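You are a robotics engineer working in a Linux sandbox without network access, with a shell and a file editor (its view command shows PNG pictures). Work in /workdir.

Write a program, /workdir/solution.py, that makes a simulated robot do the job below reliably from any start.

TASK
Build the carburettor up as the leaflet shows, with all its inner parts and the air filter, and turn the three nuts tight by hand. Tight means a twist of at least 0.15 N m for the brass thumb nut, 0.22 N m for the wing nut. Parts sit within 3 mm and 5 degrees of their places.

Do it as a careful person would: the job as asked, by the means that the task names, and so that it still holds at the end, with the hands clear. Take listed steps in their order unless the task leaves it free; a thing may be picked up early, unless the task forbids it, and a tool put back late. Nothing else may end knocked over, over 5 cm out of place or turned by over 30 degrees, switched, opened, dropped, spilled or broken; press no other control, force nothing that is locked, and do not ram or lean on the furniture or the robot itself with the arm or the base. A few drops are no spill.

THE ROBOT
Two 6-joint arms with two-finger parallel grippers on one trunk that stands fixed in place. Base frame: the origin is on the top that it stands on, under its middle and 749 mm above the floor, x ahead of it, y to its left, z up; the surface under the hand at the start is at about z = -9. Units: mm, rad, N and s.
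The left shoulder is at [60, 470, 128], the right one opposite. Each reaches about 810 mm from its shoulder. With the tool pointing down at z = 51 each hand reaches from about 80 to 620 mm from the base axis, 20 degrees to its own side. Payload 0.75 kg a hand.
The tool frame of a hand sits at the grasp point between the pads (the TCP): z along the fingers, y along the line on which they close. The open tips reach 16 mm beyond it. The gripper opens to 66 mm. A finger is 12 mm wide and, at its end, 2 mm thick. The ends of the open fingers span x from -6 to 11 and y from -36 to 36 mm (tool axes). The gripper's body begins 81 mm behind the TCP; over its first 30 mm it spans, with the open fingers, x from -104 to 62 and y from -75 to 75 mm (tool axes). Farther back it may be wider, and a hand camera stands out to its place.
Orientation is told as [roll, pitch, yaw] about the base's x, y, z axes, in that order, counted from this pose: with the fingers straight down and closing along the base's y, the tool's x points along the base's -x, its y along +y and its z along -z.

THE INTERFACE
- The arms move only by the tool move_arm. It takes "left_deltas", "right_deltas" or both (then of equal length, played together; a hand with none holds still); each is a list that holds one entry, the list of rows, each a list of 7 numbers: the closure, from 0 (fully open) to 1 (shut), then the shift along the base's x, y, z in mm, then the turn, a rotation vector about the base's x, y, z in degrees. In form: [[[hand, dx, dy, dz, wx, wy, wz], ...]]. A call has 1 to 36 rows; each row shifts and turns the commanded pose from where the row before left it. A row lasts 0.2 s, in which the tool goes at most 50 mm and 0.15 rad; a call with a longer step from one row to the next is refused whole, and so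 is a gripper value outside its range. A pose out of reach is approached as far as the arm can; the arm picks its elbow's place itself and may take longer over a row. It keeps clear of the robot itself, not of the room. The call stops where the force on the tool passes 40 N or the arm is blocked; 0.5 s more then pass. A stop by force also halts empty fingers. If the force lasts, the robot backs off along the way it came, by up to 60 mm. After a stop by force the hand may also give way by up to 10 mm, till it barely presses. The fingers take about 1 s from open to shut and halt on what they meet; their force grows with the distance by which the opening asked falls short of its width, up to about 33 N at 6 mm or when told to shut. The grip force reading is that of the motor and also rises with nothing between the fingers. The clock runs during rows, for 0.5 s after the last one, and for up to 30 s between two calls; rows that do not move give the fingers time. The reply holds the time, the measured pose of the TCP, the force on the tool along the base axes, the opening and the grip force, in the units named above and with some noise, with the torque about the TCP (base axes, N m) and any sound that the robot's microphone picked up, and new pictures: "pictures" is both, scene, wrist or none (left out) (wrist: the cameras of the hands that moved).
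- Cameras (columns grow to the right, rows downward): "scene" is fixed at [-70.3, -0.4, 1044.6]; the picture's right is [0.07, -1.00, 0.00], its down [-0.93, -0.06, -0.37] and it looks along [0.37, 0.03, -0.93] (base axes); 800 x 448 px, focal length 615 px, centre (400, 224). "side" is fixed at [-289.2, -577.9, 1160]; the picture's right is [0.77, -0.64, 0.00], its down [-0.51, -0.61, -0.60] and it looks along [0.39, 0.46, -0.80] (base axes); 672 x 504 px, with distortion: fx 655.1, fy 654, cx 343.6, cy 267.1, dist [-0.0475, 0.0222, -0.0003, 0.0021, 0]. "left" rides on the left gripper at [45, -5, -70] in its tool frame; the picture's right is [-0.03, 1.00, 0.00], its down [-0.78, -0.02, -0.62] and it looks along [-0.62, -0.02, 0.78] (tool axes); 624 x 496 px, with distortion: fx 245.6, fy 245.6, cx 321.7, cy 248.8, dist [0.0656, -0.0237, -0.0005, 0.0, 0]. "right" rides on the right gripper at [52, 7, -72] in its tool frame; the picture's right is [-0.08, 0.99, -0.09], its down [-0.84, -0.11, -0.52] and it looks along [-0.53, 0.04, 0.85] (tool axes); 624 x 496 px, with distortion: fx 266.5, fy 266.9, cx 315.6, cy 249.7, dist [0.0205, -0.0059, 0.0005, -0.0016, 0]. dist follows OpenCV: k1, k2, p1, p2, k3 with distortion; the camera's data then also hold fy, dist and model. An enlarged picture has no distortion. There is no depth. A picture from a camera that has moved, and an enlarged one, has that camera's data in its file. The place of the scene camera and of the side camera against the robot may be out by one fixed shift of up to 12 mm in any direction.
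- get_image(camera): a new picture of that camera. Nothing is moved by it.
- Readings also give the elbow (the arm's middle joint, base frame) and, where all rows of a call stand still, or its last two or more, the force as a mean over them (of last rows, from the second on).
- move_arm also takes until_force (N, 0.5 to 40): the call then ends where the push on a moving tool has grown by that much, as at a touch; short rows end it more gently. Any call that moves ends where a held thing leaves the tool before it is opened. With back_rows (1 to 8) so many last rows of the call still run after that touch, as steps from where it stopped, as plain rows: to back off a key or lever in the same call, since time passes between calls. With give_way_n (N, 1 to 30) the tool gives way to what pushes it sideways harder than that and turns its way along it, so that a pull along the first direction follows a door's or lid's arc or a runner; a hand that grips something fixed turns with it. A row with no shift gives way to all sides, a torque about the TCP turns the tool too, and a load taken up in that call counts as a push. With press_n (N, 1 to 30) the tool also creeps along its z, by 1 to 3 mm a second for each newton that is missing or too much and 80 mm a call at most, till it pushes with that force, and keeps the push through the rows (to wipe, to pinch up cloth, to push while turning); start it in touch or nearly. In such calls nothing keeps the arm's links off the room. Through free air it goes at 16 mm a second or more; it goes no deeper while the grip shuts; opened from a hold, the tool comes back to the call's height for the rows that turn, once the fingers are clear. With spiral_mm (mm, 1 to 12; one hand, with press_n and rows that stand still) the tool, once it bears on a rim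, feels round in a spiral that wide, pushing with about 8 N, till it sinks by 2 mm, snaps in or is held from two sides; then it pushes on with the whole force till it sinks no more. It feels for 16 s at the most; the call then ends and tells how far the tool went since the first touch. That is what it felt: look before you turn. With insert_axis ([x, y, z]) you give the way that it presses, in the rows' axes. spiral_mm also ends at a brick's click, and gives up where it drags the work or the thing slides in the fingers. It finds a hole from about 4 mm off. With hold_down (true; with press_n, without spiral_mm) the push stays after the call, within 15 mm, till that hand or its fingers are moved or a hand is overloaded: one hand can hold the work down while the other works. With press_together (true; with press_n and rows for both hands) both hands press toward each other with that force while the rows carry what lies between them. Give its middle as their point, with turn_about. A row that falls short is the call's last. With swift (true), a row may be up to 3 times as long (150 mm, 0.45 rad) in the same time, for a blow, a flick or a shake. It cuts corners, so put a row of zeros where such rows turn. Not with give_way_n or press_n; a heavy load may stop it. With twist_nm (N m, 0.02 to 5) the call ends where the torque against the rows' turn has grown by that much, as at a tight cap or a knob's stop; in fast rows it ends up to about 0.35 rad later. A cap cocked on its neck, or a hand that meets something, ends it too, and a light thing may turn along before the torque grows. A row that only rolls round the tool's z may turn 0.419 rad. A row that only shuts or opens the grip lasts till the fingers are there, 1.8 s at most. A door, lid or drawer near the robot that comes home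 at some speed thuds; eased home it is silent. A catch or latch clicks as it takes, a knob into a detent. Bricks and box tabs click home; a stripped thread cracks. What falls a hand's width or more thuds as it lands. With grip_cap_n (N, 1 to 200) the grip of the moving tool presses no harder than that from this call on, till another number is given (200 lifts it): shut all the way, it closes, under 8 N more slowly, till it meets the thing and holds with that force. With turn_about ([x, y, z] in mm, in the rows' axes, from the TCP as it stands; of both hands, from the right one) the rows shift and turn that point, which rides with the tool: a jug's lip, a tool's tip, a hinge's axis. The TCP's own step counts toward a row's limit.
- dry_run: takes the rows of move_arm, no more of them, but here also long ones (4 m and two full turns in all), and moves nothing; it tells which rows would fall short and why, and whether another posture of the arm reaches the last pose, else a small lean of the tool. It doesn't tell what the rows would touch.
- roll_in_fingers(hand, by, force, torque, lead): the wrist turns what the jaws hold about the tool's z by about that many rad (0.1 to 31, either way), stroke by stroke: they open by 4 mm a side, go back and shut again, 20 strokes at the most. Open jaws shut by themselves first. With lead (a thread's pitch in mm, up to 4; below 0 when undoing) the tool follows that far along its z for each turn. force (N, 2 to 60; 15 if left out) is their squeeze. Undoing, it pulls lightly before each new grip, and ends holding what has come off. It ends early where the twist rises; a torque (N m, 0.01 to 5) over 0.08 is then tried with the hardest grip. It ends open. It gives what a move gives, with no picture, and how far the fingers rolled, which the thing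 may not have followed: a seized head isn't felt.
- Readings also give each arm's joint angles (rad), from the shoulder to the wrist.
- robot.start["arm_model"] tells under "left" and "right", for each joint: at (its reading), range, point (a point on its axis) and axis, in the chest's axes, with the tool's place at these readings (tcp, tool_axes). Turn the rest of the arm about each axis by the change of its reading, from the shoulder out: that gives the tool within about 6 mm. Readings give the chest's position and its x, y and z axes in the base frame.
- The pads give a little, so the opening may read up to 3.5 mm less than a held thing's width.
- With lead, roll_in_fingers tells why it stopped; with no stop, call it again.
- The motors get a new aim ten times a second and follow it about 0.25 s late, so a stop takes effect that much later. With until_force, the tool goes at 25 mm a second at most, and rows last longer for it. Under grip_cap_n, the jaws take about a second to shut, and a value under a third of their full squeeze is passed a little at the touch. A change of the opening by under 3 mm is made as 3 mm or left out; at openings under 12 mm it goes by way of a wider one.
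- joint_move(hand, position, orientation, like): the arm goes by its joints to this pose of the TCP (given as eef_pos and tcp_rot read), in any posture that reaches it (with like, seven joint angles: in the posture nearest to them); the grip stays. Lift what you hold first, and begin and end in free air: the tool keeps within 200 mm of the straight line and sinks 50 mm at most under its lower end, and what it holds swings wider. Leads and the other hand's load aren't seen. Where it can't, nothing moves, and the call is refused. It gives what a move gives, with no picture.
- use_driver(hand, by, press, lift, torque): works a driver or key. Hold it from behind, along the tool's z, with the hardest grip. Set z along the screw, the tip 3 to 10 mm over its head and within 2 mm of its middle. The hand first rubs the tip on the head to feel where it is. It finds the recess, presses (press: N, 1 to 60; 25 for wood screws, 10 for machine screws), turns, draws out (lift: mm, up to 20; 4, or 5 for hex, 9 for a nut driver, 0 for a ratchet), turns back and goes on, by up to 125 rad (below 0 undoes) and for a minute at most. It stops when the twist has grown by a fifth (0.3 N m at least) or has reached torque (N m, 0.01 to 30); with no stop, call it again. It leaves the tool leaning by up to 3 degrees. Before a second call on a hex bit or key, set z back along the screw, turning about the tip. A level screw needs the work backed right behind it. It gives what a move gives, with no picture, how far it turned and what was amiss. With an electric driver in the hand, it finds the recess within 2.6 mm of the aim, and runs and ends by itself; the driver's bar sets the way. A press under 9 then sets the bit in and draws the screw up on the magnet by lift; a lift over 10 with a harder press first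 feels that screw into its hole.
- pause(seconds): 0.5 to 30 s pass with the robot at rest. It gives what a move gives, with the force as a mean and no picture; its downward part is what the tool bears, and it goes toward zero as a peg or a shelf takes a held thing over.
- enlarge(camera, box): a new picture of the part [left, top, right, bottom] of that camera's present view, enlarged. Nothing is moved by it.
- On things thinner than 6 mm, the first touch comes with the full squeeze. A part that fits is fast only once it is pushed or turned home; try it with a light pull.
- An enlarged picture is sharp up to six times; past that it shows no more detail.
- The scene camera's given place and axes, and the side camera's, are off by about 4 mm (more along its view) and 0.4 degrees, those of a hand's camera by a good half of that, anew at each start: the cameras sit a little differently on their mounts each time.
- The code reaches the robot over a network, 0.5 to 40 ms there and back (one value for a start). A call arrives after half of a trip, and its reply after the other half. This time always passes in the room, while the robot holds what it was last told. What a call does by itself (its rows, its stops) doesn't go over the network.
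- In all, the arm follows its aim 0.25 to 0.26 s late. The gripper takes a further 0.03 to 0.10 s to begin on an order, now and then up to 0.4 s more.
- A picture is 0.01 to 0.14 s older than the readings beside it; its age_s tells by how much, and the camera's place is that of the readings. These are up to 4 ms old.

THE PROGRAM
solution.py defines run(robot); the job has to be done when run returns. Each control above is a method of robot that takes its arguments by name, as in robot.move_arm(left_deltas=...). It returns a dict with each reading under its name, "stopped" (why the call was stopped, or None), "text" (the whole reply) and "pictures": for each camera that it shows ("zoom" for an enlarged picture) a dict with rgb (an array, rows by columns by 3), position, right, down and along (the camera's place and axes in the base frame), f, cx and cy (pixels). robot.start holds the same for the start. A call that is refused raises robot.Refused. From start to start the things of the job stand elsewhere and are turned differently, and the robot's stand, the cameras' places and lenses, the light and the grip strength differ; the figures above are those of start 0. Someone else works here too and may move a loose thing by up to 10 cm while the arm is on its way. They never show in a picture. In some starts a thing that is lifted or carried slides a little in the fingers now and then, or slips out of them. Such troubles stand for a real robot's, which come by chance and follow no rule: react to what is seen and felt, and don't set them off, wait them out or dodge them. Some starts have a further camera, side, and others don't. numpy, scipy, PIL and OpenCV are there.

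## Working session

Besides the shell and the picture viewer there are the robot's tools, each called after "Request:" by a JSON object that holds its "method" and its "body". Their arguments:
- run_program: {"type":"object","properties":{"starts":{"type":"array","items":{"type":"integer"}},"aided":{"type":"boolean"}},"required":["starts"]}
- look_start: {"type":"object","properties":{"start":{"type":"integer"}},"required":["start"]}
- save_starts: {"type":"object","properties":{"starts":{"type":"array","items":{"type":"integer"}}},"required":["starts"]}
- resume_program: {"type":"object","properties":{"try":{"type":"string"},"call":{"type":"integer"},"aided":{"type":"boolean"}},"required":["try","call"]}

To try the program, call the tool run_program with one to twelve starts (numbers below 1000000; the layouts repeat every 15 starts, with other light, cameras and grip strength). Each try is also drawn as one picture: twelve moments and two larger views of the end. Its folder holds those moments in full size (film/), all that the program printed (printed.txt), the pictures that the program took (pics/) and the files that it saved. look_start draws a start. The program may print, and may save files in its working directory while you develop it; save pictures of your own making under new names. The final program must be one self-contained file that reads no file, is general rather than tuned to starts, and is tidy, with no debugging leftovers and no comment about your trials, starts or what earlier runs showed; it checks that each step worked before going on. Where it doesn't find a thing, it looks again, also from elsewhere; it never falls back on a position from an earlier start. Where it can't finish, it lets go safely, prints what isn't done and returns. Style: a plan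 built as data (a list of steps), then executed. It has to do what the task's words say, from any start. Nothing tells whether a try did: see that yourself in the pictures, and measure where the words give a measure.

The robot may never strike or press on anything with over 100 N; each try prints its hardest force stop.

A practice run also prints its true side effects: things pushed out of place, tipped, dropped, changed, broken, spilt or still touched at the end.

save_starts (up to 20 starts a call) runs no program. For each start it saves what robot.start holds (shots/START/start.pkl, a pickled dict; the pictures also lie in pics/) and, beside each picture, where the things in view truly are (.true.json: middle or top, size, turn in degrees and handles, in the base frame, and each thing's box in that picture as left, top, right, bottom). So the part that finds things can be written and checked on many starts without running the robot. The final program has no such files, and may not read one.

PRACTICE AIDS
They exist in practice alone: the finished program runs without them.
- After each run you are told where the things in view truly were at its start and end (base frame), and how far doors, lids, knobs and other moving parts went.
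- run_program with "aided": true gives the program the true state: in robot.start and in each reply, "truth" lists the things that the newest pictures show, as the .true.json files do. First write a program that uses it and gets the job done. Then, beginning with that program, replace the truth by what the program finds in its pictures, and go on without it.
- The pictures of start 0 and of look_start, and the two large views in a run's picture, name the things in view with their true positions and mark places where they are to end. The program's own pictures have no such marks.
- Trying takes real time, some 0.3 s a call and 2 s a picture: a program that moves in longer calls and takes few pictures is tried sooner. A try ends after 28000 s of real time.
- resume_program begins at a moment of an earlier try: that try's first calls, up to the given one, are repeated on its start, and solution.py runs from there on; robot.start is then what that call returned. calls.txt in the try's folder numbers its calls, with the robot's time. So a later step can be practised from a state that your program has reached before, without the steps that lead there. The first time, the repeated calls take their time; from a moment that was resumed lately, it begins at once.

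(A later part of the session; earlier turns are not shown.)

```bash
cd /workdir && cat runs/047_start253/printed.txt; echo ----; cat src/80*
```

```text
The thumb nut is tight at 0.27 N m.
The thumb nut has left the fingers over its seat.
Trouble: the fingers missed the thumb nut.
Trouble: the right arm did not get there (stopped in row 8 (right hand): the held thing left the tool; the commanded pose is now the measured one).
Trouble: the right arm did not get there (stopped in row 6 (right hand): the held thing left the tool; the commanded pose is now the measured one).
Trouble: the right arm did not get there (stopped in row 6 (right hand): the held thing left the tool; the commanded pose is now the measured one).
Trouble: the right arm did not get there (stopped in row 8 (right hand): the held thing left the tool; the commanded pose is now the measured one).
Trouble: the right arm did not get there (stopped in row 6 (right hand): the held thing left the tool; the commanded pose is now the measured one).
Not done: thumb nut, filter element, filter lid, wing nut.
----
# ---------------------------------------------------------------------------------------------
# The job: taking each part and seating it
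# ---------------------------------------------------------------------------------------------

TRIES = 6
SEEN = 0.38
THREAD_START = 4.0
WRIST_END = 2.7


@dataclass
class Step:
    """A part, its seat on another part, and how deep it goes in from where it begins to enter.

    A sunk part drops out of sight into a narrow well.
    """
    kind: Kind
    on: Kind
    seat: np.ndarray
    depth: float
    sunk: bool = False


def correction(kind, goal, frame):
    """The least change that makes a part at frame look as it would at goal."""
    lean = turn_between(frame[:3, 2], goal[:3, 2])
    spin = yaw_of(inverse(nudged(frame, np.r_[0, 0, 0, lean])) @ goal)
    spin = 0 if kind.turns == ROUND else wrap(spin * kind.turns) / kind.turns
    return np.r_[goal[:3, 3] - frame[:3, 3], lean + spin * goal[:3, 2]]


class Job(Scout):
    def __init__(self, robot):
        super().__init__(robot)
        self.last_seen, self.has_fallen = None, False

    def lose(self, thing, fallen=True):
        """Notes that a part is no longer where it was."""
        self.bench.loose = [one for one in self.bench.loose if one is not thing]
        self.last_seen, self.has_fallen = thing.frame, fallen

    def width(self, grip):
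        return grip.width * self.bench.scale

    def height(self, step, frame):
        return frame[2, 3] - self.bench.seat(step)[2, 3]

    def still_holds(self, arm):
        arm.read(self.robot.pause(seconds=1.5))
        return arm.holds(self.width(arm.load.grip))

    # Taking a part

    def find(self, step):
        """A loose part for the step: the one that went astray, else the one that is best known."""
        bench = self.bench
        near, self.last_seen = self.last_seen, None
        known = sorted((one for one in bench.loose if one.kind is step.kind), key=attrgetter("likeness"))
        while near is None and known:
            thing = known.pop()
            if thing.likeness > SURE or self.confirm(step, thing):
                return thing
            bench.loose.remove(thing)
        thing = self.search(step, near, fallen=near is not None and self.has_fallen)
        bench.loose.append(replace(thing, likeness=IN_USE))
        return bench.loose[-1]

    def inspect(self, arm, thing, radius):
        """Measures a loose thing with a hand's camera. Raises a Mishap unless it stands about as was thought."""
        bench, kind, solid = self.bench, thing.kind, self.bench.solid(thing.kind)
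        picture = bench.look(arm.side, bench.middle(thing), solid.radius + radius + 8)
        others = [(bench.solid(one.kind), one.frame) for one in bench.loose if one.kind is RACK] + [bench.assembly]
        lean, spin = max(0.02, 0.6 / solid.radius), min(0.8, 0.6 * radius / solid.radius)
        found, *turned = (locate(solid, spun(frame, kind, spin), [picture], radius,
                                 [radius, radius, 1.5, lean, lean, 0.3], others, step=max(1.0, radius / 10))
                          for frame in [thing.frame] + about_turns(kind, bench.scale, thing.frame))
        dbg_pic(picture, [(solid, found.frame)], f"inspect {thing.kind.name} {found.support:.2f} {difference(found.frame, thing.frame) * [1, 1, 1, 57, 57, 57]} {np.array([t.support for t in turned])}")  #D
        for other in turned:
            if other.support > max(found.support + 0.04, 0.6):
                thing.frame = other.frame
                raise Mishap(f"the {kind.name} stands the other way round")
        if found.support <= 0.4:
            self.lose(thing, fallen=thing.likeness == IN_USE)
            raise Mishap(f"the {kind.name} is not where it was")
        thing.frame = found.frame

    def pick(self, thing, arm, grip, tool):
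        bench, kind = self.bench, thing.kind
        width, hover = self.width(grip), hover_height(bench, thing, tool)
        bench.failed_grasps.append(tool)
        arm.closure = max(0.0, 1 - (width + 30) / WIDE_OPEN)
        self.go(arm, above(arm, tool, hover + 25), tool)
        for radius, height in (12, hover - 8), (3, 0):
            before = thing.frame
            self.inspect(arm, thing, radius)
            tool = nudged(before, correction(kind, thing.frame, before)) @ inverse(before) @ tool
            if height and clearance(bench, bench.things(), [above(arm, tool, height)], arm.gap) > 3:
                arm.settle(above(arm, tool, height), 1.5)
        arm.open_to(opening(bench, thing, grip, [tool, above(arm, tool, hover / 2)])[1])
        arm.settle(tool, 0.5)
        dbg("  at grip", arm.side, apply(inverse(arm.tool), tool[:3, 3]), level=2)  #D
        bench.loose.remove(thing)
        arm.load = Thing(kind, inverse(arm.tool) @ thing.frame, grip=grip)
        arm.shut(kind.squeeze)
        dbg("  shut", arm.gap, "of", width)  #D
        if not arm.holds(width):
            raise Mishap(f"the fingers missed the {kind.name}")
        arm.slide(above(arm, arm.tool, 25 if thing.frame[2, 3] < bench.level + 30 else 40))
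        bench.failed_grasps.clear()

    def put_down(self, arm, places):
        """Sets the held part on the bench, at the best of these places."""
        bench, load = self.bench, arm.load
        tool = plan_stopover(bench, places, arm, load.grip, inverse(load.frame))[1]
        if tool is None:
            raise Mishap(f"there is no place to put the {load.kind.name} down")
        dbg("  put down at", tool[:3, 3], "lean", lean_of(tool @ load.frame) / DEG, "hand", lean_of(tool @ FINGERS_DOWN) / DEG)  #D
        self.go(arm, raised(tool, 40), tool)
        arm.slide(raised(tool, 12))
        arm.slide(raised(tool, -2), CREEP, free=False)
        thing = Thing(load.kind, arm.tool @ load.frame, IN_USE)
        if lean_of(thing.frame) < 5 * DEG:
            thing.frame = upright(*thing.frame[:2, 3], bench.level, yaw_of(thing.frame))
            bench.loose.append(thing)
        else:
            self.lose(thing)
        self.let_go(arm)

    def let_go(self, arm):
        load, arm.load = arm.load, None
        height = hover_height(self.bench, Thing(load.kind, arm.tool @ load.frame), arm.tool)
        arm.relax()
        arm.open_to(max(self.width(load.grip), arm.gap) + RELEASE)
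        arm.rise(height)
        arm.open_to(WIDE_OPEN)

    def nudge(self, thing):
        """Pushes a part that no hand can grasp away from where it lies."""
        self.lose(thing)
        plan = plan_nudge(self.bench, thing)
        if not plan:
            raise Mishap(f"no hand can get at the {thing.kind.name}")
        arm, tools = plan
        dbg("  nudge", arm.side, apply(tools[1], FINGERTIP), apply(tools[-2], FINGERTIP), "lean", lean_of(tools[0] @ FINGERS_DOWN) / DEG)  #D
        arm.shut(thing.kind.squeeze)
        self.bench.loose.append(thing)
        try:
            self.go(arm, *tools)
        finally:
            self.lose(thing)
        arm.slide(tools[1], CREEP)
        arm.slide(tools[-2], CREEP, free=False)
        arm.slide(tools[-1])
        self.last_seen = pose(0.6 * (tools[-2] - tools[1])[:3, 3]) @ thing.frame

    def fetch(self, step):
        """Gets the step's part into a hand that can seat it, if need be by way of the bench.

        Returns that arm, or None if the part turns out to have fallen into its seat.
        """
        bench, seating = self.bench, partial(plan_place, self.bench, step)
        for _ in range(4):
            arm, places = next((one for one in bench.arms.values() if one.load), None), None
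            if not arm:
                thing = self.find(step)
                if not step.kind.twist and self.sits(step, thing):
                    return None
                plan = plan_grasp(bench, thing, seating)[1]
                if not plan:
                    places = stopovers(bench, step, thing.frame)
                    plan = plan_grasp(bench, thing, partial(plan_stopover, bench, places))[1]
                if not plan:
                    self.nudge(thing)
                    continue
                arm = plan[0]
                self.pick(thing, *plan)
                dbg_drop(self, arm, step, "lift")  #D
            if arm.load.likeness and seating(arm, arm.load.grip, inverse(arm.load.frame))[0] < NEVER:
                return arm
            self.put_down(arm, places or stopovers(bench, step, FINGERS_DOWN @ arm.load.frame))
        raise Mishap(f"no hand can bring the {step.kind.name} to its seat")

    # Seating a part

    def post_watcher(self, arm, point, tools):
        """Has the other hand look at the point from the side, clear of these poses of the tool."""
        bench, watcher = self.bench, self.bench.other(arm)
        obstacles = bench.obstacles(watcher) + [(BULK, tool) for tool in tools]
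        heading = heading_to(watcher.side, point)
        options = [(abs(turn) + back / 100 + up / 100 - tilt, viewpoint(point, heading + turn, back, up, tilt))
                   for turn in (0, 0.3, -0.3, 0.6, -0.6) for back in (250, 280, 310, 350)
                   for up in (120, 160) for tilt in (0.1, 0.35, 0.6)]
        ahead = apply(inverse(bench.camera_frame(watcher.side)), point)
        if norm(ahead[:2]) < 0.3 * ahead[2] and ahead[2] < 380:
            options.append((0, watcher.tool))
        cost, tool = cheapest([(cost + strain(watcher.side, tool), tool) for cost, tool in options],
                              lambda tool: crowding(clearance(bench, obstacles, [tool], WIDE_OPEN) - 20, 20))
        dbg("  watcher", cost, tool[:3, 3] if cost < NEVER else "", level=2)  #D
        with suppress(Mishap):
            if cost < NEVER:
                if norm(difference(tool, watcher.tool)) > 1:
                    watcher.closure = 0.0
                    travel(bench, watcher, tool)
                return [arm.side, watcher.side]
        self.park(watcher)
        return [arm.side] + bench.fixed

    def measure_load(self, arm, cameras, radius):
        """Where the held part is, from pictures that show it together with the body."""
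        bench, load = self.bench, arm.load
        solid, frame = bench.solid(load.kind), arm.tool @ load.frame
        if not arm.holds(self.width(load.grip)):
            raise Mishap(f"the {load.kind.name} has left the fingers")
        pictures = bench.looks_at_body(cameras, frame[:3, 3], solid.radius + 25, [(solid, frame)])
        frame = arm.tool @ load.frame
        found = locate(solid, spun(frame, load.kind, 1.6 * radius / solid.radius), pictures, radius,
                       [radius] * 3 + [0.015 * radius] * 2 + [0.1], [bench.assembly], rise=radius, step=0.7)
        if found.support < 0.45:
            swung = [arm.tool @ pose((3, 0, 12), (0, angle, 0)) @ pose((-3, 0, -12)) @ load.frame
                     for angle, in lattice((0.4, 0.1))]
            found = max(found, locate(solid, swung, pictures, 10, [10] * 3 + [0.1] * 3, [bench.assembly], rise=12),
                        key=attrgetter("support"))
        for picture in pictures: dbg_pic(picture, [(solid, found.frame), bench.assembly], f"load {found.support:.2f} {difference(found.frame, frame) * [1, 1, 1, 57, 57, 57]}", level=2)  #D
        if found.support < 0.33:
            load.likeness = 0
            raise Mishap(f"the {load.kind.name} is not in the fingers as it was")
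        load.frame, load.likeness = inverse(arm.tool) @ found.frame, found.support
        return found.frame

    def line_up(self, arm, cameras, step):
        """Brings the held part just above its seat. Small corrections are damped more each time."""
        bench, kind = self.bench, step.kind
        for attempt in range(8):
            frame = self.measure_load(arm, cameras, 2 if attempt else 5)
            change = correction(kind, raised(bench.seat(step), step.depth * bench.scale + 4), frame)
            change[5] *= not kind.twist
            dbg("  line up", change * [1, 1, 1, 57, 57, 57], "support", arm.load.likeness)  #D
            off = norm(change[:2]) + abs(change[5]) * bench.solid(kind).radius / kind.turns ** 2
            error = max(off, abs(change[2]) / 5, 15 * norm(change[3:5]))
            gain = 1 if error > 2 else 1 / (1 + 0.4 * attempt)
            if gain * error < 0.3:
                break
            tool = nudged(frame, gain * change) @ inverse(arm.load.frame)
            askew = kind.twist and lean_of(tool @ FINGERS_DOWN) > 0.2
            if askew or norm(change[3:]) > 0.1 and strain(arm.side, tool) == NEVER:
                raise Mishap(f"the {kind.name} has turned in the fingers")
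            arm.settle(tool, 0.25)

    def lower(self, arm, cameras, step):
        """Lowers the part into its seat as far as the fingers can follow. Tells whether it went in."""
        bench, load, kind = self.bench, arm.load, step.kind
        depth = step.depth * bench.scale
        tool = raised(arm.tool, -self.height(step, arm.tool @ load.frame))
        end = release_height(bench, [bench.assembly], tool, self.width(load.grip) + RELEASE)[0]
        enough = min(max(end + 3, depth - 5 if end > 6 else 0), depth - 2.3)
        for height in sorted({max(end, depth - 8), end}, reverse=True):
            left = arm.slide(raised(tool, height), CREEP, free=False)
            dbg("  down to", height, "left", left * [1, 1, 1, 57, 57, 57])  #D
            if left[2] < -4:
                break
        height = self.height(step, self.measure_load(arm, cameras, 4))
        dbg("  height", height, "enough", enough, load.likeness)  #D
        if height > enough and kind.squeeze == FIRM:
            if kind.push and height < depth - 1:
                arm.push(raised(arm.tool, -height), kind.push)
            else:
                arm.feel_for_hole()
            height = self.height(step, self.measure_load(arm, cameras, 4))
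            dbg("  height after press", height, load.likeness, correction(kind, arm.tool @ load.frame, bench.seat(step)) * [1, 1, 1, 57, 57, 57])  #D
        if step.seat[2, 3] < 0 and not kind.push:
            enough = max(enough, depth - 5)
        if height > enough:
            arm.rise(depth + 6 - height, CREEP, free=False)
        return height <= enough

    def insert(self, arm, step):
        """Brings the held part into its seat. Returns the cameras that look on."""
        bench, load = self.bench, arm.load
        seat = plan_place(bench, step, arm, load.grip, inverse(load.frame))[1]
        tool, depth = seat @ inverse(load.frame), step.depth * bench.scale
        tools = all_ways(tool, 8 if step.kind.twist else 1) + [raised(tool, depth + 40)]
        self.go(arm, raised(tool, depth + 35), *tools)
        cameras = self.post_watcher(arm, raised(seat, depth)[:3, 3], tools)
        try:
            arm.slide(raised(tool, depth + 16))
            dbg_drop(self, arm, step, "seat")  #D
            for _ in range(4):
                if step.kind.twist:
                    arm.roll(-WRIST_END - arm.joints[5])
                self.line_up(arm, cameras, step)
                if (self.start_nut if step.kind.twist else self.lower)(arm, cameras, step):
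                    return cameras
        except Mishap:
            if self.still_holds(arm):
                raise
            print(f"The {step.kind.name} has left the fingers over its seat.")
            return cameras
        load.likeness = 0
        raise Mishap(f"the {step.kind.name} does not go in")

    def measure_seat(self, cameras, step, frames):
        """The part near these poses over its seat, and how it is off that seat."""
        bench, solid, seat = self.bench, self.bench.solid(step.kind), self.bench.seat(step)
        pictures = bench.looks_at_body(cameras, raised(seat, step.depth)[:3, 3], solid.radius + 25, [(solid, seat)])
        found = max(locate(solid, frames, pictures, 1, [1, 1, 5, 0.05, 0.05, 0.1], [bench.assembly]),
                    fit(solid, bench.seat(step), pictures, [0.5, 0.5, 1, 0.03, 0.03, 0.1], 1, [bench.assembly]),
                    key=attrgetter("support"))
        off = correction(step.kind, found.frame, bench.seat(step))
        for picture in pictures: dbg_pic(picture, [(solid, found.frame)], f"seat {found.support:.2f} {off * [1, 1, 1, 57, 57, 57]}", level=1 + (picture is not pictures[0]))  #D
        return found, off

    def push_home(self, arm, kind, frame, height):
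        """Presses on the top of a part with the tips of the shut fingers."""
        top = apply(frame, (0, 0, self.bench.solid(kind).skin[:, 2].max() + 4))
        start = arm.tool
        arm.shut(kind.squeeze)
        arm.settle(pose(top - apply(start, FINGERTIP)) @ start, 0.7)
        arm.push(raised(arm.tool, -4 - height), kind.push)
        arm.slide(start)
        arm.open_to(WIDE_OPEN)

    def sits(self, step, thing):
        """Tells whether the thing is in the step's seat. If so, it is part of the assembly from now on."""
        bench, seat = self.bench, self.bench.seat(step)
        off = correction(step.kind, thing.frame, seat)
        most = (3.5, 12, 15 * DEG) if step.sunk else (3.5, 2.6, 4.5 * DEG)
        if np.greater((norm(off[:2]), abs(off[2]), norm(off[3:5 + (step.kind.turns == 1)])), most).any():
            return False
        frame = inverse(bench.body) @ nudged(seat, off * (1, 1, 0, 0, 0, 1))
        bench.seated.append((step.kind, scaled(frame, 1 / bench.scale)))
        bench.loose = [one for one in bench.loose if one is not thing]
        return True

    def check_seat(self, arm, cameras, step, guided):
        """Raises a Mishap unless the part is seen to sit, or was guided into a well and has sunk."""
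        kind, seat = step.kind, self.bench.seat(step)
        turns = ways_round(kind, 0.25) if kind.turns > 1 else [pose()]
        frames = [raised(seat, z) @ turn for z in np.arange(0, step.depth + 2, 2) for turn in turns]
        found, off = self.measure_seat(cameras, step, frames)
        for _ in range(2):
            if kind.push and found.support > SEEN and (off[2] > 1.2 or norm(off[3:5]) > 3 * DEG):
                self.push_home(arm, kind, found.frame, off[2])
                found, off = self.measure_seat(cameras, step, frames)
        if step.sunk and guided and found.support < 0.6:
            found = Fit(seat, 1.0)
        if found.support < SEEN or not self.sits(step, Thing(kind, found.frame)):
            self.lose(Thing(kind, raised(seat, step.depth + 15)))
            raise Mishap(f"the {kind.name} is not seen in its seat")

    # Turning a nut

    def start_nut(self, arm, cameras, step):
        """Sets the nut on its stud and gives it a first turn. If it took, a light pull leaves it behind."""
        top = step.depth * self.bench.scale
        arm.rise(top - THREAD_START - 3 - self.height(step, arm.tool @ arm.load.frame), CREEP, free=False)
        frame = self.measure_load(arm, cameras, 3)
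        if self.height(step, frame) > top - 1.2:
            arm.feel_for_hole()
            arm.rise(-3, CREEP, free=False)
            frame = self.measure_load(arm, cameras, 4)
        height, off = self.height(step, frame), correction(step.kind, frame, self.bench.seat(step))
        dbg("  on the stud", height - top, arm.load.likeness, off * [1, 1, 1, 57, 57, 57])  #D
        if norm(off[:2]) > 4 or norm(off[3:5]) > 0.2:
            arm.rise(top + 10 - height, CREEP, free=False)
            return False
        self.stroke(arm, step.kind.twist)
        arm.rise(7, CREEP, free=False)
        if not arm.holds(self.width(arm.load.grip)):
            return True
        took = self.height(step, self.measure_load(arm, cameras, 5)) < min(height + 2, top - 1)
        dbg("  pulled", took, self.height(step, arm.tool @ arm.load.frame) - top, arm.load.likeness)  #D
        if not took:
            arm.rise(5, CREEP, free=False)
        return took

    def stroke(self, arm, twist, pace=0.2):
        """Turns the held nut as far as the wrist goes, or a little past this twist. Returns the torque that it took."""
        torque = arm.roll(WRIST_END - arm.joints[5], pace, twist_nm=0.12)
        start = arm.tool
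        dbg("  stroke", apply(inverse(self.bench.body), apply(arm.tool, (0, 0, 16))), arm.joints[5], arm.gap, "%.3f" % torque)  #D
        for _ in range(14):
            if arm.joints[5] > WRIST_END - 0.05 or norm(difference(arm.tool, start)[:2]) > 2:
                break
            torque = max(torque, arm.roll(0.06))
            dbg("    twist %.3f" % torque, arm.joints[5], difference(arm.tool, start)[:3], arm.gap)  #D
            if torque > twist + 0.09:
                break
        return torque

    def regrip(self, arm, cameras, step):
        """Lets the nut go, winds the wrist back and takes the nut again. Returns its height."""
        bench, load, kind = self.bench, arm.load, step.kind
        nut, seat = arm.tool @ load.frame, bench.seat(step)
        arm.relax()
        arm.open_to(2 * bench.solid(kind).skin[:, 0].max() + 11)
        arm.rise(7)
        arm.roll((WRIST_END + arm.joints[5]) % (2 * np.pi / kind.turns) - WRIST_END - arm.joints[5])
        nut = upright(*seat[:2, 3], np.clip(nut[2, 3], seat[2, 3], seat[2, 3] + step.depth), yaw_of(nut))
        frames = [raised(nut, z) @ turn for z in (-3, -1.5, 0, 1.5, 3) for turn in ways_round(kind, 0.25)]
        found = self.measure_seat(cameras, step, frames)[0]
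        if found.support > SEEN:
            nut = upright(*seat[:2, 3], max(found.frame[2, 3], seat[2, 3]), yaw_of(found.frame))
        tools = [way @ next(holds(kind, bench.scale))[2] for way in all_ways(nut, kind.turns)]
        tool = min(tools, key=lambda one: (joints_for(arm.side, one)[5] + WRIST_END) % (2 * np.pi))
        arm.roll(arm.joints_at(tool)[5] - arm.joints[5])
        arm.settle(tool, 0.6)
        load.frame = inverse(arm.tool) @ nut
        arm.shut(FIRM)
        if not arm.holds(self.width(load.grip)):
            raise Mishap(f"the fingers missed the {kind.name}")
        return nut[2, 3] - seat[2, 3]

    def tighten(self, arm, cameras, step):
        """Runs the nut down its stud and turns it tight. One that binds early is first backed off."""
        mishaps = 0
        for _ in range(30):
            try:
                height = self.regrip(arm, cameras, step)
            except Mishap as mishap:
                dbg("MISHAP", mishap)  #D
                mishaps += 1
                if mishaps > 3:
                    raise mishap
                continue
            torque = self.stroke(arm, step.kind.twist, 0.2 if height > 0.5 else 0.12)
            if torque > step.kind.twist + 0.05:
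                if height < 3.5:
                    print(f"The {step.kind.name} is tight at {torque:.2f} N m.")
                    return
                arm.roll(-WRIST_END - arm.joints[5], 0.2)
        raise Mishap(f"the {step.kind.name} does not get tight")

    # The steps

    def recover(self):
        """After a mishap: backs off where an arm fell short, and notes a part that has left the fingers."""
        for arm in self.bench.arms.values():
            if arm.halt == OUT_OF_REACH:
                with suppress(Mishap):
                    arm.follow([arm.joints_at(above(arm, arm.tool, 42))], careful=False)
            if arm.load and not self.still_holds(arm):
                self.lose(Thing(arm.load.kind, arm.tool @ arm.load.frame))
                dbg("  lost at", self.last_seen[:3, 3], arm.gap)  #D
                with suppress(Mishap):
                    self.let_go(arm)

    def carry_out(self, step):
        """Tells whether the step could be done."""
        for _ in range(TRIES):
            try:
                if arm := self.fetch(step):
                    cameras = self.insert(arm, step)
                    if step.kind.twist:
                        self.tighten(arm, cameras, step)
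                    guided = arm.holds(self.width(arm.load.grip))
                    self.let_go(arm)
                    self.check_seat(arm, cameras, step, guided)
                return True
            except Mishap as mishap:
                print(f"Trouble: {mishap}.")
                dbg("MISHAP", mishap)  #D
                if isinstance(mishap, Missing):
                    break
                self.recover()
        return False

    def clear_hands(self):
        """Stands a part that is still held on the bench, and takes both hands away."""
        bench = self.bench
        for arm in sorted(bench.arms.values(), key=lambda one: not one.load):
            with suppress(Mishap):
                if arm.load:
                    kind, axes = arm.load.kind, bench.body[:3, :3]
                    self.put_down(arm, [(norm(spot - arm.tool[:3, 3]), Thing(kind, pose(spot, axes)))
                                        for spot in bench.free_spots(bench.solid(kind).radius + 10)])
                self.park(arm)
```

```bash
cd /workdir && wc -l runs/047_start253/calls.txt && sed -n 790,905p runs/047_start253/calls.txt | cut -c1-260
```

```text
1073 runs/047_start253/calls.txt
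790 1263.2 s move_arm
791 1265.3 s move_arm
792 1267.5 s move_arm
793 1269.6 s move_arm
794 1271.1 s move_arm
795 1271.8 s move_arm
796 1272.9 s move_arm
797 1274.0 s move_arm
798 1274.7 s move_arm
799 1274.7 s enlarge
800 1275.5 s enlarge
801 1277.5 s move_arm
802 1279.6 s move_arm
803 1281.1 s move_arm
804 1282.8 s move_arm
805 1283.5 s move_arm
806 1284.2 s move_arm
807 1285.0 s move_arm
808 1285.7 s move_arm
809 1286.4 s move_arm
810 1287.1 s move_arm
811 1287.8 s move_arm
812 1288.5 s move_arm
813 1289.2 s move_arm
814 1289.9 s move_arm
815 1290.6 s move_arm
816 1291.3 s move_arm
817 1292.0 s move_arm
818 1292.7 s move_arm
819 1293.4 s move_arm
820 1295.3 s move_arm
821 1296.4 s move_arm
822 1297.9 s move_arm
823 1298.0 s enlarge
824 1298.7 s enlarge
825 1300.7 s move_arm
826 1302.0 s move_arm
827 1304.1 s move_arm
828 1306.2 s move_arm
829 1308.3 s move_arm
830 1310.4 s move_arm
831 1312.5 s move_arm
832 1314.0 s move_arm
833 1314.7 s move_arm
834 1315.8 s move_arm
835 1316.9 s move_arm
836 1317.6 s move_arm
837 1317.6 s enlarge
838 1318.4 s enlarge
839 1320.5 s move_arm
840 1321.6 s move_arm
841 1323.7 s move_arm
842 1325.8 s move_arm
843 1327.3 s move_arm
844 1328.0 s move_arm
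845 1329.2 s move_arm
846 1330.3 s move_arm
847 1331.0 s move_arm
848 1331.0 s enlarge
849 1331.8 s enlarge
850 1333.8 s move_arm
851 1336.0 s move_arm
852 1337.3 s move_arm
853 1341.1 s move_arm
854 1341.8 s move_arm
855 1342.5 s move_arm
856 1343.2 s move_arm
857 1344.0 s move_arm
858 1344.7 s move_arm
859 1345.6 s move_arm
860 1346.3 s move_arm
861 1347.0 s move_arm
862 1347.8 s move_arm
863 1348.5 s move_arm
864 1349.2 s move_arm
865 1349.9 s move_arm
866 1350.6 s move_arm
867 1351.3 s move_arm
868 1352.0 s move_arm
869 1353.1 s move_arm
870 1354.2 s move_arm
871 1356.7 s move_arm
872 1356.7 s enlarge
873 1357.5 s enlarge
874 1359.5 s move_arm
875 1361.0 s move_arm
876 1362.9 s move_arm
877 1364.6 s move_arm
878 1366.3 s move_arm
879 1367.8 s move_arm
880 1369.8 s pause
881 1370.6 s move_arm
882 1372.5 s move_arm
883 1373.8 s move_arm
884 1381.8 s move_arm
885 1384.3 s move_arm
886 1384.3 s enlarge
887 1384.3 s enlarge
888 1384.3 s enlarge
889 1384.3 s enlarge
890 1384.3 s enlarge
891 1388.8 s move_arm
892 1388.8 s enlarge
893 1388.8 s enlarge
894 1388.8 s enlarge
895 1388.8 s enlarge
896 1388.8 s enlarge
897 1395.2 s move_arm
898 1401.2 s move_arm
899 1401.2 s enlarge
900 1401.2 s enlarge
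901 1401.2 s enlarge
902 1401.2 s enlarge
903 1401.2 s enlarge
904 1432.9 s move_arm
905 1432.9 s enlarge
```

```bash
cd /workdir && cat src/50* src/90* src/25* build.py
```

```text
# ---------------------------------------------------------------------------------------------
# One arm. Its joints sag, and friction holds each of them until the command leads it by some
# slack. So moves are planned for the joints, and each command is given the lead that it needs.
# ---------------------------------------------------------------------------------------------

WIDE_OPEN = 66.0
FAST, SLOW, CREEP = 34.0, 8.0, 3.0
DOWN = [0, 0, -1]
STIFFNESS = 1.3
FINGERTIP = np.array([3.4, 0, 16])
OUT_OF_REACH = "out of reach"

# What makes up the lead: usual values and their deviations, in thousandths.
LEAD_TERMS = {
    "aim": ([0] * 6, [3000, 3000, 7000, 12, 12, 8]),
    "rest": ([0, 4, 11.4, 0, 0, 0], [1, 3, 3, 1, 1, 1]),
    "slack": ([2, 14, 7, 2.3, 3.5, 2], [1, 4, 2, 1, 1.2, 1]),
    "sag": ([0, -58, -59, -60, -60, 0], [0, 12, 5, 20, 20, 0]),
    "load": ([0, -40, -60, -150, -150, 0], [0, 30, 40, 100, 100, 0]),
}


class Mishap(Exception):
    """Something did not go as it should; the step may be tried again."""


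class Missing(Mishap):
    """A thing is not to be found, from any side."""


class Lead:
    """How far each joint's command has to lead it: a linear model under a Kalman filter."""

    def __init__(self, side):
        usual, deviations = np.array(list(LEAD_TERMS.values())).transpose(1, 0, 2).reshape(2, -1) / 1000
        self.side, self.state, self.spread = side, usual, np.diag(deviations ** 2)

    def forget_aim(self, doubt):
        """The aim that the robot holds is now known only this well, from 0 (exactly) to 1."""
        self.state[:6] = self.spread[:6] = self.spread[:, :6] = 0
        self.spread[:6, :6] = np.diag(doubt * np.array(LEAD_TERMS["aim"][1]) / 1000) ** 2

    def terms(self, joints, way, weight):
        at_tips, levers = jacobian(self.side, joints), -jacobian(self.side, joints, (0, 0, -100))[2] / 1000
        friction = np.array([1, 0.2 + 2 * abs(levers[1]), 1, 1, 1, 1])
        return np.hstack([np.linalg.pinv(at_tips), np.eye(6), np.diag(way * friction), np.diag(levers),
                          np.diag(-weight * at_tips[2] / 1000)])

    def learn(self, terms, leads, noise, travelled):
        self.spread[6:12, 6:12] += np.eye(6) * 1e-6 * min(0.1 + 3 * travelled, 2)
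        expected = terms @ self.spread @ terms.T + np.eye(len(leads)) * noise ** 2
        gain = self.spread @ terms.T @ np.linalg.inv(expected)
        self.state = self.state + gain @ (leads - terms @ self.state)
        self.spread = self.spread - gain @ terms @ self.spread


class Arm:
    def __init__(self, robot, side, calibration):
        self.robot, self.side, self.calibration = robot, side, calibration
        self.read(robot.start)
        self.aim, self.lead, self.way = read_pose(robot.start, side), Lead(side), np.zeros(6)
        self.closure = float(np.clip(1 - self.gap / WIDE_OPEN, 0, 1))
        self.moment, self.halt, self.load = 0, None, None

    def read(self, reply):
        self.joints = joints_for(self.side, read_pose(reply, self.side))
        self.gap, self.touches = reply[self.side + "_finger_gap"], reply[self.side + "_force"][2] > 16

    def offsets(self, joints):
        return self.calibration.offsets(self.side, joints, self.moment)

    @property
    def tool(self):
        """Where the tool truly is."""
        return tool_at(self.side, self.joints + self.offsets(self.joints))

    def joints_at(self, tool):
        """What the joints read when the tool truly has this pose."""
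        joints = joints_for(self.side, tool)
        return joints - self.offsets(joints - self.offsets(joints))

    def after(self, reply, pressed=False):
        """Takes in the reply to a move. After a stop or a press the robot has an aim of its own."""
        self.read(reply)
        self.moment += 1
        dbg_reply(self, reply)  #D
        self.halt = reply["stopped"] or (OUT_OF_REACH if OUT_OF_REACH in reply["text"] else None)
        if pressed or self.halt:
            self.lead.forget_aim(1.0)
            self.aim = self.easy_aim(self.joints) if self.halt else read_pose(reply, self.side)
            self.way = np.zeros(6)

    def easy_aim(self, joints):
        """The aim under which the arm rests in this posture and pushes on nothing."""
        return tool_at(self.side, joints + self.lead.terms(joints, np.zeros(6), 0) @ self.lead.state)

    def fix_aim(self):
        """Rows only shift the aim; a move by the joints sets it, so that it is known exactly."""
        angles = Rotation.from_matrix((self.aim @ FINGERS_DOWN)[:3, :3]).as_euler("xyz")
        with suppress(self.robot.Refused):
            reply = self.robot.joint_move(hand=self.side, position=self.aim[:3, 3].tolist(),
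                                          orientation=angles.tolist())
            self.lead.forget_aim(0.02)
            self.after(reply)

    def send(self, aims, **options):
        """Commands the aims one after the other, in rows that are short enough."""
        rows, starts = [], []
        for aim in aims:
            change = difference(aim, self.aim)
            rolls = norm(change[:3]) < 0.04 and norm(np.cross(change[3:], aim[:3, 2])) < 0.001
            for left in range(int(max(norm(change[:3]) / 48, norm(change[3:]) / (0.4 if rolls else 0.145))) + 1, 0, -1):
                shift, turn = (difference(aim, self.aim) / left).reshape(2, 3)
                shift, turn = shift.round(1), turn.round(4)
                rows.append([self.closure, *shift.tolist(), *(turn / DEG).tolist()])
                starts.append(self.aim)
                self.aim = nudged(self.aim, np.r_[shift, turn])
        for first in range(0, len(rows), 36):
            try:
                reply = self.robot.move_arm(**{self.side + "_deltas": [rows[first:first + 36]]}, **options)
            except self.robot.Refused as refusal:
                self.aim = starts[first]
                raise Mishap(f"a move of the {self.side} arm was refused ({refusal})") from refusal
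            self.after(reply, "press_n" in options)
            if self.halt:
                break
        return reply

    def follow(self, path, careful=True, free=True):
        """Takes the joints along the path, a row for each entry. A free move touches nothing."""
        command, start, joints, aims = joints_for(self.side, self.aim), self.joints, self.joints, []
        weight, run = self.load.kind.weight if self.load else 0.0, np.zeros(6)
        for target in path:
            moving = np.abs(target - joints) > 4e-4
            turning = moving & (np.sign(target - joints) != self.way)
            self.way = np.where(moving, np.sign(target - joints), self.way)
            terms = self.lead.terms(target, self.way, weight)
            lead, run = terms @ self.lead.state, run * ~turning + moving * np.abs(target - joints)
            if careful and turning.any():
                aims.append(tool_at(self.side, np.where(moving, joints + lead, command)))
            command, joints = np.where(moving, target + lead, command), np.where(moving, target, joints)
            aims.append(tool_at(self.side, command))
        self.send(aims + aims[-1:])
        if self.halt:
            raise Mishap(f"the {self.side} arm did not get there ({self.halt})")
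        dbg("   follow", self.side[0], len(aims), "miss", difference(tool_at(self.side, self.joints), tool_at(self.side, joints))[:3], "q", 1e3 * (joints - self.joints), "way", self.way * (run > 0), "aim", self.lead.state[:6] * [1, 1, 1, 1e3, 1e3, 1e3], level=2)  #D
        dbg_data("follow", self.side, command, self.joints, self.way, run, weight, careful, free, self.lead.state.copy())  #D
        if free and not self.touches and np.abs(joints - self.joints).max() < 0.08:
            self.lead.learn(terms[run > 0.003], (command - self.joints)[run > 0.003],
                            0.002 if careful else 0.003, norm(joints - start))

    def slide(self, goal, step=SLOW, free=True):
        """Moves the tool in a straight line, by so many mm a row. Returns what is left to go."""
        start = self.tool
        change, offsets = difference(goal, start), self.offsets(self.joints)
        count = int(max(norm(change[:3]), 150 * norm(change[3:])) / step) + 1
        self.follow([joints_for(self.side, nudged(start, change * (k + 1) / count)) - offsets
                     for k in range(count)], free=free)
        return difference(goal, tool_at(self.side, self.joints + offsets))

    def rise(self, height, step=SLOW, free=True):
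        return self.slide(raised(self.tool, height), step, free)

    def run_up(self, goal):
        """A change of posture that lifts the tool off the goal and in which every joint takes part."""
        joints = joints_for(self.side, goal)

        def enough(change):
            return np.sign(change + 0.001) * np.maximum(np.abs(change), 0.007)

        change = enough(joints_for(self.side, raised(goal, 7)) - joints)
        slopes = jacobian(self.side, joints, (0, 0, 25))[:2]
        change[3:5] -= np.linalg.solve(slopes[:, 3:5], slopes @ change)
        return enough(change)

    def settle(self, goal, within):
        """Brings the tool to the goal. Short steps stick, so each try starts afresh from above."""
        target, back = self.joints_at(goal), self.run_up(goal)
        if norm(difference(goal, self.tool)[:3]) > 15:
            self.slide(raised(goal, 7), 1.5 * SLOW)
        for attempt in range(5):
            self.follow([target + share * back for share in (1, 1, 0.66, 0.33, 0)])
            left = difference(tool_at(self.side, target), tool_at(self.side, self.joints))
            if left[2] < -5.5 and self.touches:
                self.rise(25, free=False)
                raise Mishap(f"something is in the way of the {self.side} hand")
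            if max(norm(left[:2]), abs(left[2]) / 3) < within * (1 + attempt / 4) or self.touches:
                break
        dbg("  settled", attempt + 1, left[:3], level=2)  #D

    def leeway(self, tools):
        """By how much the robot would let the tool go on towards the arm's foot after these poses."""
        inward = unit((SHOULDERS[self.side] - tools[-1][:3, 3]) * (1, 1, 0))
        path = [self.joints_at(tool) for tool in tools + [pose(inward * 2 * k) @ tools[-1] for k in range(1, 9)]]
        path = list(np.linspace(self.joints, path[0], 5)[1:-1]) + path
        aims = [self.aim] + [self.easy_aim(joints) for joints in path]
        rows = [[self.closure, *(difference(b, a) / np.repeat([1, DEG], 3)).tolist()] for a, b in zip(aims, aims[1:])]
        try:
            text = self.robot.dry_run(**{self.side + "_deltas": [rows]})["text"]
        except self.robot.Refused:
            return 0
        listed = text.partition("fall short:")[2].partition("(")[0] if "robot's body" in text else ""
        short = map(int, re.findall(r"\d+", listed))
        return 2 * (min((row for row in short if row > 3), default=len(rows) + 1) - len(tools) - 4)

    def feel_for_hole(self):
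        """Presses down in a small spiral, and eases off again."""
        self.send([self.aim] * 12, press_n=8, insert_axis=DOWN, spiral_mm=2)
        dbg("  pressed", self.tool[:3, 3])  #D
        if not self.halt:
            self.send([self.aim] * 8, press_n=1, insert_axis=DOWN)

    def push(self, goal, force):
        """Pushes down to the goal with about this force, and counters the drift of the soft joints."""
        depth = self.tool[2, 3] - goal[2, 3] + force / STIFFNESS
        for down in [2] * int(depth / 2) + [0]:
            drift = difference(goal, self.tool) * (1, 1, 0, 1, 1, 0)
            self.send([nudged(raised(self.aim, -down), drift)])
            dbg("    push", difference(self.tool, goal) * [1, 1, 1, 57, 57, 57], level=2)  #D
            if self.halt:
                break
        self.relax()

    def relax(self):
        self.way = np.zeros(6)
        self.send([self.easy_aim(self.joints)])

    def roll(self, angle, step=0.39, **options):
        """Turns the tool about its own axis. Returns the torque that opposes a clockwise turn."""
        turns = np.linspace(0, angle, int(abs(angle) / step) + 2)[1:]
        reply = self.send([self.aim @ upright(yaw=turn) for turn in turns], **options)
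        self.way[5] = 0
        return -self.tool[:3, 2] @ reply[self.side + "_ft_torque"]

    def holds(self, width):
        return width - 4.5 < self.gap < width + 2.5

    def open_to(self, gap):
        self.closure = float(np.clip(1 - gap / WIDE_OPEN, 0, 1))
        self.send([self.aim])

    def shut(self, squeeze):
        self.closure = 1.0
        self.send([self.aim] * 3, grip_cap_n=squeeze)


PLAN = [
    Step(CHOKE, on=BODY, seat=upright(23, -25, -26), depth=26),
    Step(CHOKE, on=BODY, seat=upright(-23, -25, -26), depth=26),
    Step(BOOSTER, on=BODY, seat=upright(23, -25, -1), depth=5),
    Step(BOOSTER, on=BODY, seat=upright(-23, -25, -1), depth=5),
    Step(EMULSION, on=BODY, seat=upright(12, 1, -25.3), depth=25.3),
    Step(EMULSION, on=BODY, seat=upright(-12, 1, -25.3), depth=25.3),
    Step(SPRING, on=BODY, seat=upright(53, -9, -26), depth=26, sunk=True),
    Step(PLUNGER, on=BODY, seat=upright(53, -9, -10), depth=10),
    Step(STRAINER, on=BODY, seat=upright(-53, -9, -25.6), depth=25.6),
    Step(FLOAT, on=BODY, seat=upright(0, 29, -26), depth=26),
    Step(GASKET, on=BODY, seat=upright(0, 0, 0), depth=25.7),
    Step(COVER, on=BODY, seat=upright(0, 0, 1.6), depth=24.1),
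    Step(THUMB_NUT, on=BODY, seat=upright(57, 34, 13.5), depth=12.2),
    Step(THUMB_NUT, on=BODY, seat=upright(-57, 34, 13.5), depth=12.2),
    Step(FILTER, on=COVER, seat=upright(0, -25, 17), depth=5),
    Step(LID, on=COVER, seat=upright(0, -25, 50.5), depth=25.7),
    Step(WING_NUT, on=COVER, seat=upright(0, -25, 67.3), depth=8.9),
]


def run(robot):
    job, steps = Job(robot), list(PLAN)
    if dbg_resume(job): Job.get_ready = lambda self: None  #D
    steps = steps[FIRST:]  #D
    try:
        job.get_ready()
        while steps:
            if dbg_step(job, steps[0]): return  #D
            if not job.carry_out(steps[0]):
                if DROPS: dbg("FAILED"); job.clear_hands(); job.last_seen = None; steps.pop(0); continue  #D
                break
            steps.pop(0)
    except (Mishap, robot.Refused) as mishap:
        print(f"Trouble: {mishap}.")
    job.clear_hands()
    left = ", ".join(step.kind.name for step in steps)
    print(f"Not done: {left}." if steps else "The carburettor is built up.")
    dbg("RESULT", len(steps), "left")  #D
# ---------------------------------------------------------------------------------------------
# The parts, at scale 1: z up from the foot (the body: from its top face), x along the body
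# ---------------------------------------------------------------------------------------------

ROUND = 24
FIRM = 200.0


@dataclass
class Grip:
    """Where the fingertips hold a part. They close along its y, turned by roll or pitch, and by yaw."""
    width: float
    z: float
    x: float = 0.0
    y: float = 0.0
    yaw: float = 0.0
    roll: float = 0.0
    pitch: float = 0.0
    room: float = 7.0
    cost: float = 0.0


@dataclass(eq=False)
class Kind:
    """A kind of part.

    turns: how many ways round it looks the same. mark: a round feature to search for first.
    sway: how far it may lean after a fall. push and twist: what it takes to make it fast.
    """
    name: str
    colours: str
    prisms: list
    grips: list = ()
    turns: int = ROUND
    mark: list = None
    mark_play: float = 3.0
    twin_marks: bool = False
    levels: tuple = (0,)
    sway: float = np.pi
    squeeze: float = FIRM
    push: float = 0.0
    twist: float = 0.0
    weight: float = 0.03


def end_on(length, side=1):
    """A grip on the top and the foot of a part that lies on its side."""
    return Grip(length, length / 2, y=2.5 * side, roll=side * np.pi / 2, room=5, cost=20)


ALONG_X, ALONG_Y = (0, np.pi / 2, 0), (np.pi / 2, 0, 0)
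DECK, CHAMBER, HORN = Outline(69, 49, 8), Outline(38.1, 15.1, y=29), upright(y=-25)

BODY = Kind("body", "grey", [
    Prism(-30, 0, DECK, (*pair(18.15, 23, -25), *pair(8.4, 53, -9), *pair(4.3, 12, 1), CHAMBER), blind=True),
    *[Prism(0, 25.7, stud) for stud in pair(2.95, 57, 34)], Prism(-72, -66, Outline(79, 61))],
    turns=1, mark=[Prism(0, 0, circle(18.15, 23, -25))], mark_play=4, twin_marks=True, levels=(72,))
CHOKE = Kind("choke tube", "grey", [tube(0, 30.3, 17.75, 14.2, 0.75)], [Grip(35.2, 22), end_on(30)], sway=1.6)
BOOSTER = Kind("booster venturi", "brass", [
    tube(5, 15.2, 17.6, 13, 0.65), tube(1.6, 14.9, 6, 3.9), tube(0, 5, 12.9, 11.5),
    *[Prism(11, 13.4, Outline(3.3, 1.1, x=9.5), frame=upright(yaw=k * 120 * DEG)) for k in range(3)]],
    [Grip(35.2, 8), end_on(15)], turns=3, mark=[tube(5, 15, 17.6, 13)])
EMULSION = Kind("emulsion tube", "brass", [tube(0, 24.9, 4), tube(24.9, 36.3, 6, 0, 0.8)],
                [Grip(12, 29), end_on(36.3)])
SPRING = Kind("pump spring", "grey", [tube(0, 16, 7.5, 6.05)], [Grip(15.5, 11), end_on(16)],
              sway=1.6, squeeze=15)
PLUNGER = Kind("pump plunger", "grey brass", [tube(0, 9.1, 7.6, 0, 0.65), tube(12, 21, 6, 0, 0.65)],
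               [Grip(12, 14), end_on(21)], push=13)
STRAINER = Kind("fuel strainer", "white", [tube(0, 25, 7.5), tube(25, 35.6, 7.85)],
                [Grip(15.7, 29), end_on(35.6)], squeeze=12)
FLOAT = Kind("float", "brass", [
    tube(-35.9, 18.5, 13.9, 0, 1.9, pose((0, 0, 15.5), ALONG_X) @ np.diag([1.1, 1, 1, 1])),
    Prism(21.7, 22.8, Outline(7.7, 7.9, x=26.2)), tube(-13.4, 13.4, 1.25, frame=pose((33.9, 0, 23), ALONG_Y))],
    [Grip(27.4, 12, x=-3), end_on(30.6), end_on(30.6, -1),
     *[Grip(54.4, z, -8.7, 8.5 * side, np.pi / 2, pitch=pitch * side, room=5, cost=12)
       for z, pitch in ((10, 0.8), (21, 2.4)) for side in (-1, 1)]],
    turns=1, mark=[Prism(15, 16, circle(13.9, -9))], mark_play=16, sway=1.7, squeeze=15)
GASKET = Kind("gasket", "green", [
    Prism(0, 1.6, DECK, (*pair(18.4, 23, -25), *pair(8.75, 53, -9), *pair(6.6, 12, 1),
                         *pair(3.55, 57, 34), CHAMBER))],
    [*[Grip(21, -3, x=x, y=3.4, room=5) for x in (-23, 23)],
     Grip(30.9, -3, x=53.5, y=21, yaw=np.pi / 2, room=5, cost=12)],
    turns=1, mark=[Prism(0, 1.6, circle(18.4, 23, -25))], mark_play=6, twin_marks=True, levels=(11, 0),
    sway=0.5, squeeze=12)
COVER = Kind("top cover", "grey", [
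    Prism(0, 11.9, DECK, (*pair(18.8, 23, -25), *pair(9, 53, -9), *pair(3.5, 57, 34))),
    Prism(11.9, 15, Outline(40.4, 18.2, y=28.6)), Prism(11.9, 17, circle(60.8), pair(18.8, 23, 0), frame=HORN),
    tube(17, 22, 44, 42.3, frame=HORN), Prism(17, 35.4, Outline(3, 19.5), frame=HORN),
    tube(34, 76.2, 2.95, 0, 1, HORN)],
    [Grip(39, 23.5, y=-25), Grip(6, 23, y=-15, yaw=np.pi / 2, cost=0.5)],
    turns=1, mark=[tube(17, 17, 60.8, frame=HORN), tube(22, 22, 43, frame=HORN)], mark_play=5,
    sway=0.5, weight=0.3)
THUMB_NUT = Kind("thumb nut", "brass", [tube(0, 5.4, 6.8, 3.3), tube(5.4, 18.3, 9.85, 3.3)],
                 [Grip(19.4, 9), end_on(18.3)], twist=0.15)
FILTER = Kind("filter element", "orange brass",
              [tube(0, 3.3, 59.5, 45.5), tube(3.3, 33.7, 59.4, 47.4), tube(33.7, 38, 59.5, 45.5)],
              [Grip(14, 24, y=52.5)], sway=0.6, squeeze=15)
LID = Kind("filter lid", "grey",
           [tube(0, 5, 44), tube(5, 6.2, 62), tube(6.2, 16.9, 18.9, 0, 1.5), tube(16.9, 16.9, 3.8)],
           [Grip(37.4, 9.5)], sway=0.7)
WING_NUT = Kind("wing nut", "grey", [
    tube(0, 9.9, 7.4, 3.35, 0.6),
    *[Prism(-3.5, 3.5, Outline(6.1, 1.45), frame=upright(yaw=yaw) @ pose((10.4, 0, 10), (0, -0.95, 0)))
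      for yaw in (0, np.pi)]],
    [Grip(14.8, 4.5), Grip(33.5, 7.5, yaw=np.pi / 2, cost=5),
     *[Grip(33, 6, yaw=np.pi / 2 + skew, cost=9) for skew in (-0.3, 0.3)]],
    turns=2, mark=[tube(0, 9.9, 7.4, 3.35)], twist=0.22)

RACK_SLOTS = [(EMULSION, upright(-55, 0, 4)), (EMULSION, upright(-19, 0, 4)),
              (SPRING, upright(19, 0, 4)), (PLUNGER, upright(57, 0, 4))]
RACK = Kind("rack", "wood", [
    Prism(0, 4, Outline(81.5, 14.7)),
    Prism(4, 9.7, Outline(72, 14.7), (circle(5, -55), circle(5, -19), circle(8.6, 19), circle(8.8, 57)))],
    turns=1, mark=[tube(9, 10, 12)], mark_play=60)


#!/usr/bin/env python
"""build.py [first last [run-to-resume]] | final"""
import glob,sys,re
src=''.join(open(f).read() for f in sorted(glob.glob('/workdir/src/[1-9]*.py')))
a=sys.argv[1:]
if a[:1]==['final']:
    src=''.join(l for l in src.splitlines(True) if not l.rstrip().endswith('#D'))
else:
    first,last=(int(a[0]),int(a[1])) if a else (0,16); aims='None'
    if len(a)>2:
        L=open(f'/workdir/runs/{a[2]}/log.txt').read().splitlines()
        k=[i for i,l in enumerate(L) if f'|STEP {first} ' in l][0]
        import os,base64,zlib
        f=f'/workdir/runs/{a[2]}/state{first}.pkl'
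        if len(a)>3:
            import pickle; f=f'/workdir/runs/{a[2]}/trace{a[3]}.pkl'; k=[i for i,l in enumerate(L) if f'TRACE {a[3]} ' in l][0]
            seen=pickle.load(open(f'/workdir/runs/{a[2]}/tracepics{a[3]}.pkl','rb'))[1].tolist()
            src=src.replace("    steps = steps[FIRST:]  #D",f"    steps = steps[FIRST:]; job.last_seen, job.has_fallen = np.array({seen}), True  #D")
        if os.path.exists(f): aims=repr(base64.b64encode(zlib.compress(open(f,'rb').read())).decode())
        n=len(open(f'/workdir/runs/{a[2]}/calls.txt').read().splitlines()); total=int(L[-1].split('|')[1])
        print('resume at call',int(L[k].split('|')[1])+n-total)
    import os; src+=f'\nFIRST, LAST, STATE, DROPS = {first}, {last}, {aims}, {os.environ.get("DROPS",0)}\n'+open('/workdir/dev/debug.py').read()
compile(src,'solution.py','exec'); open('/workdir/solution.py','w').write(src); print(len(src.splitlines()),'lines')
```

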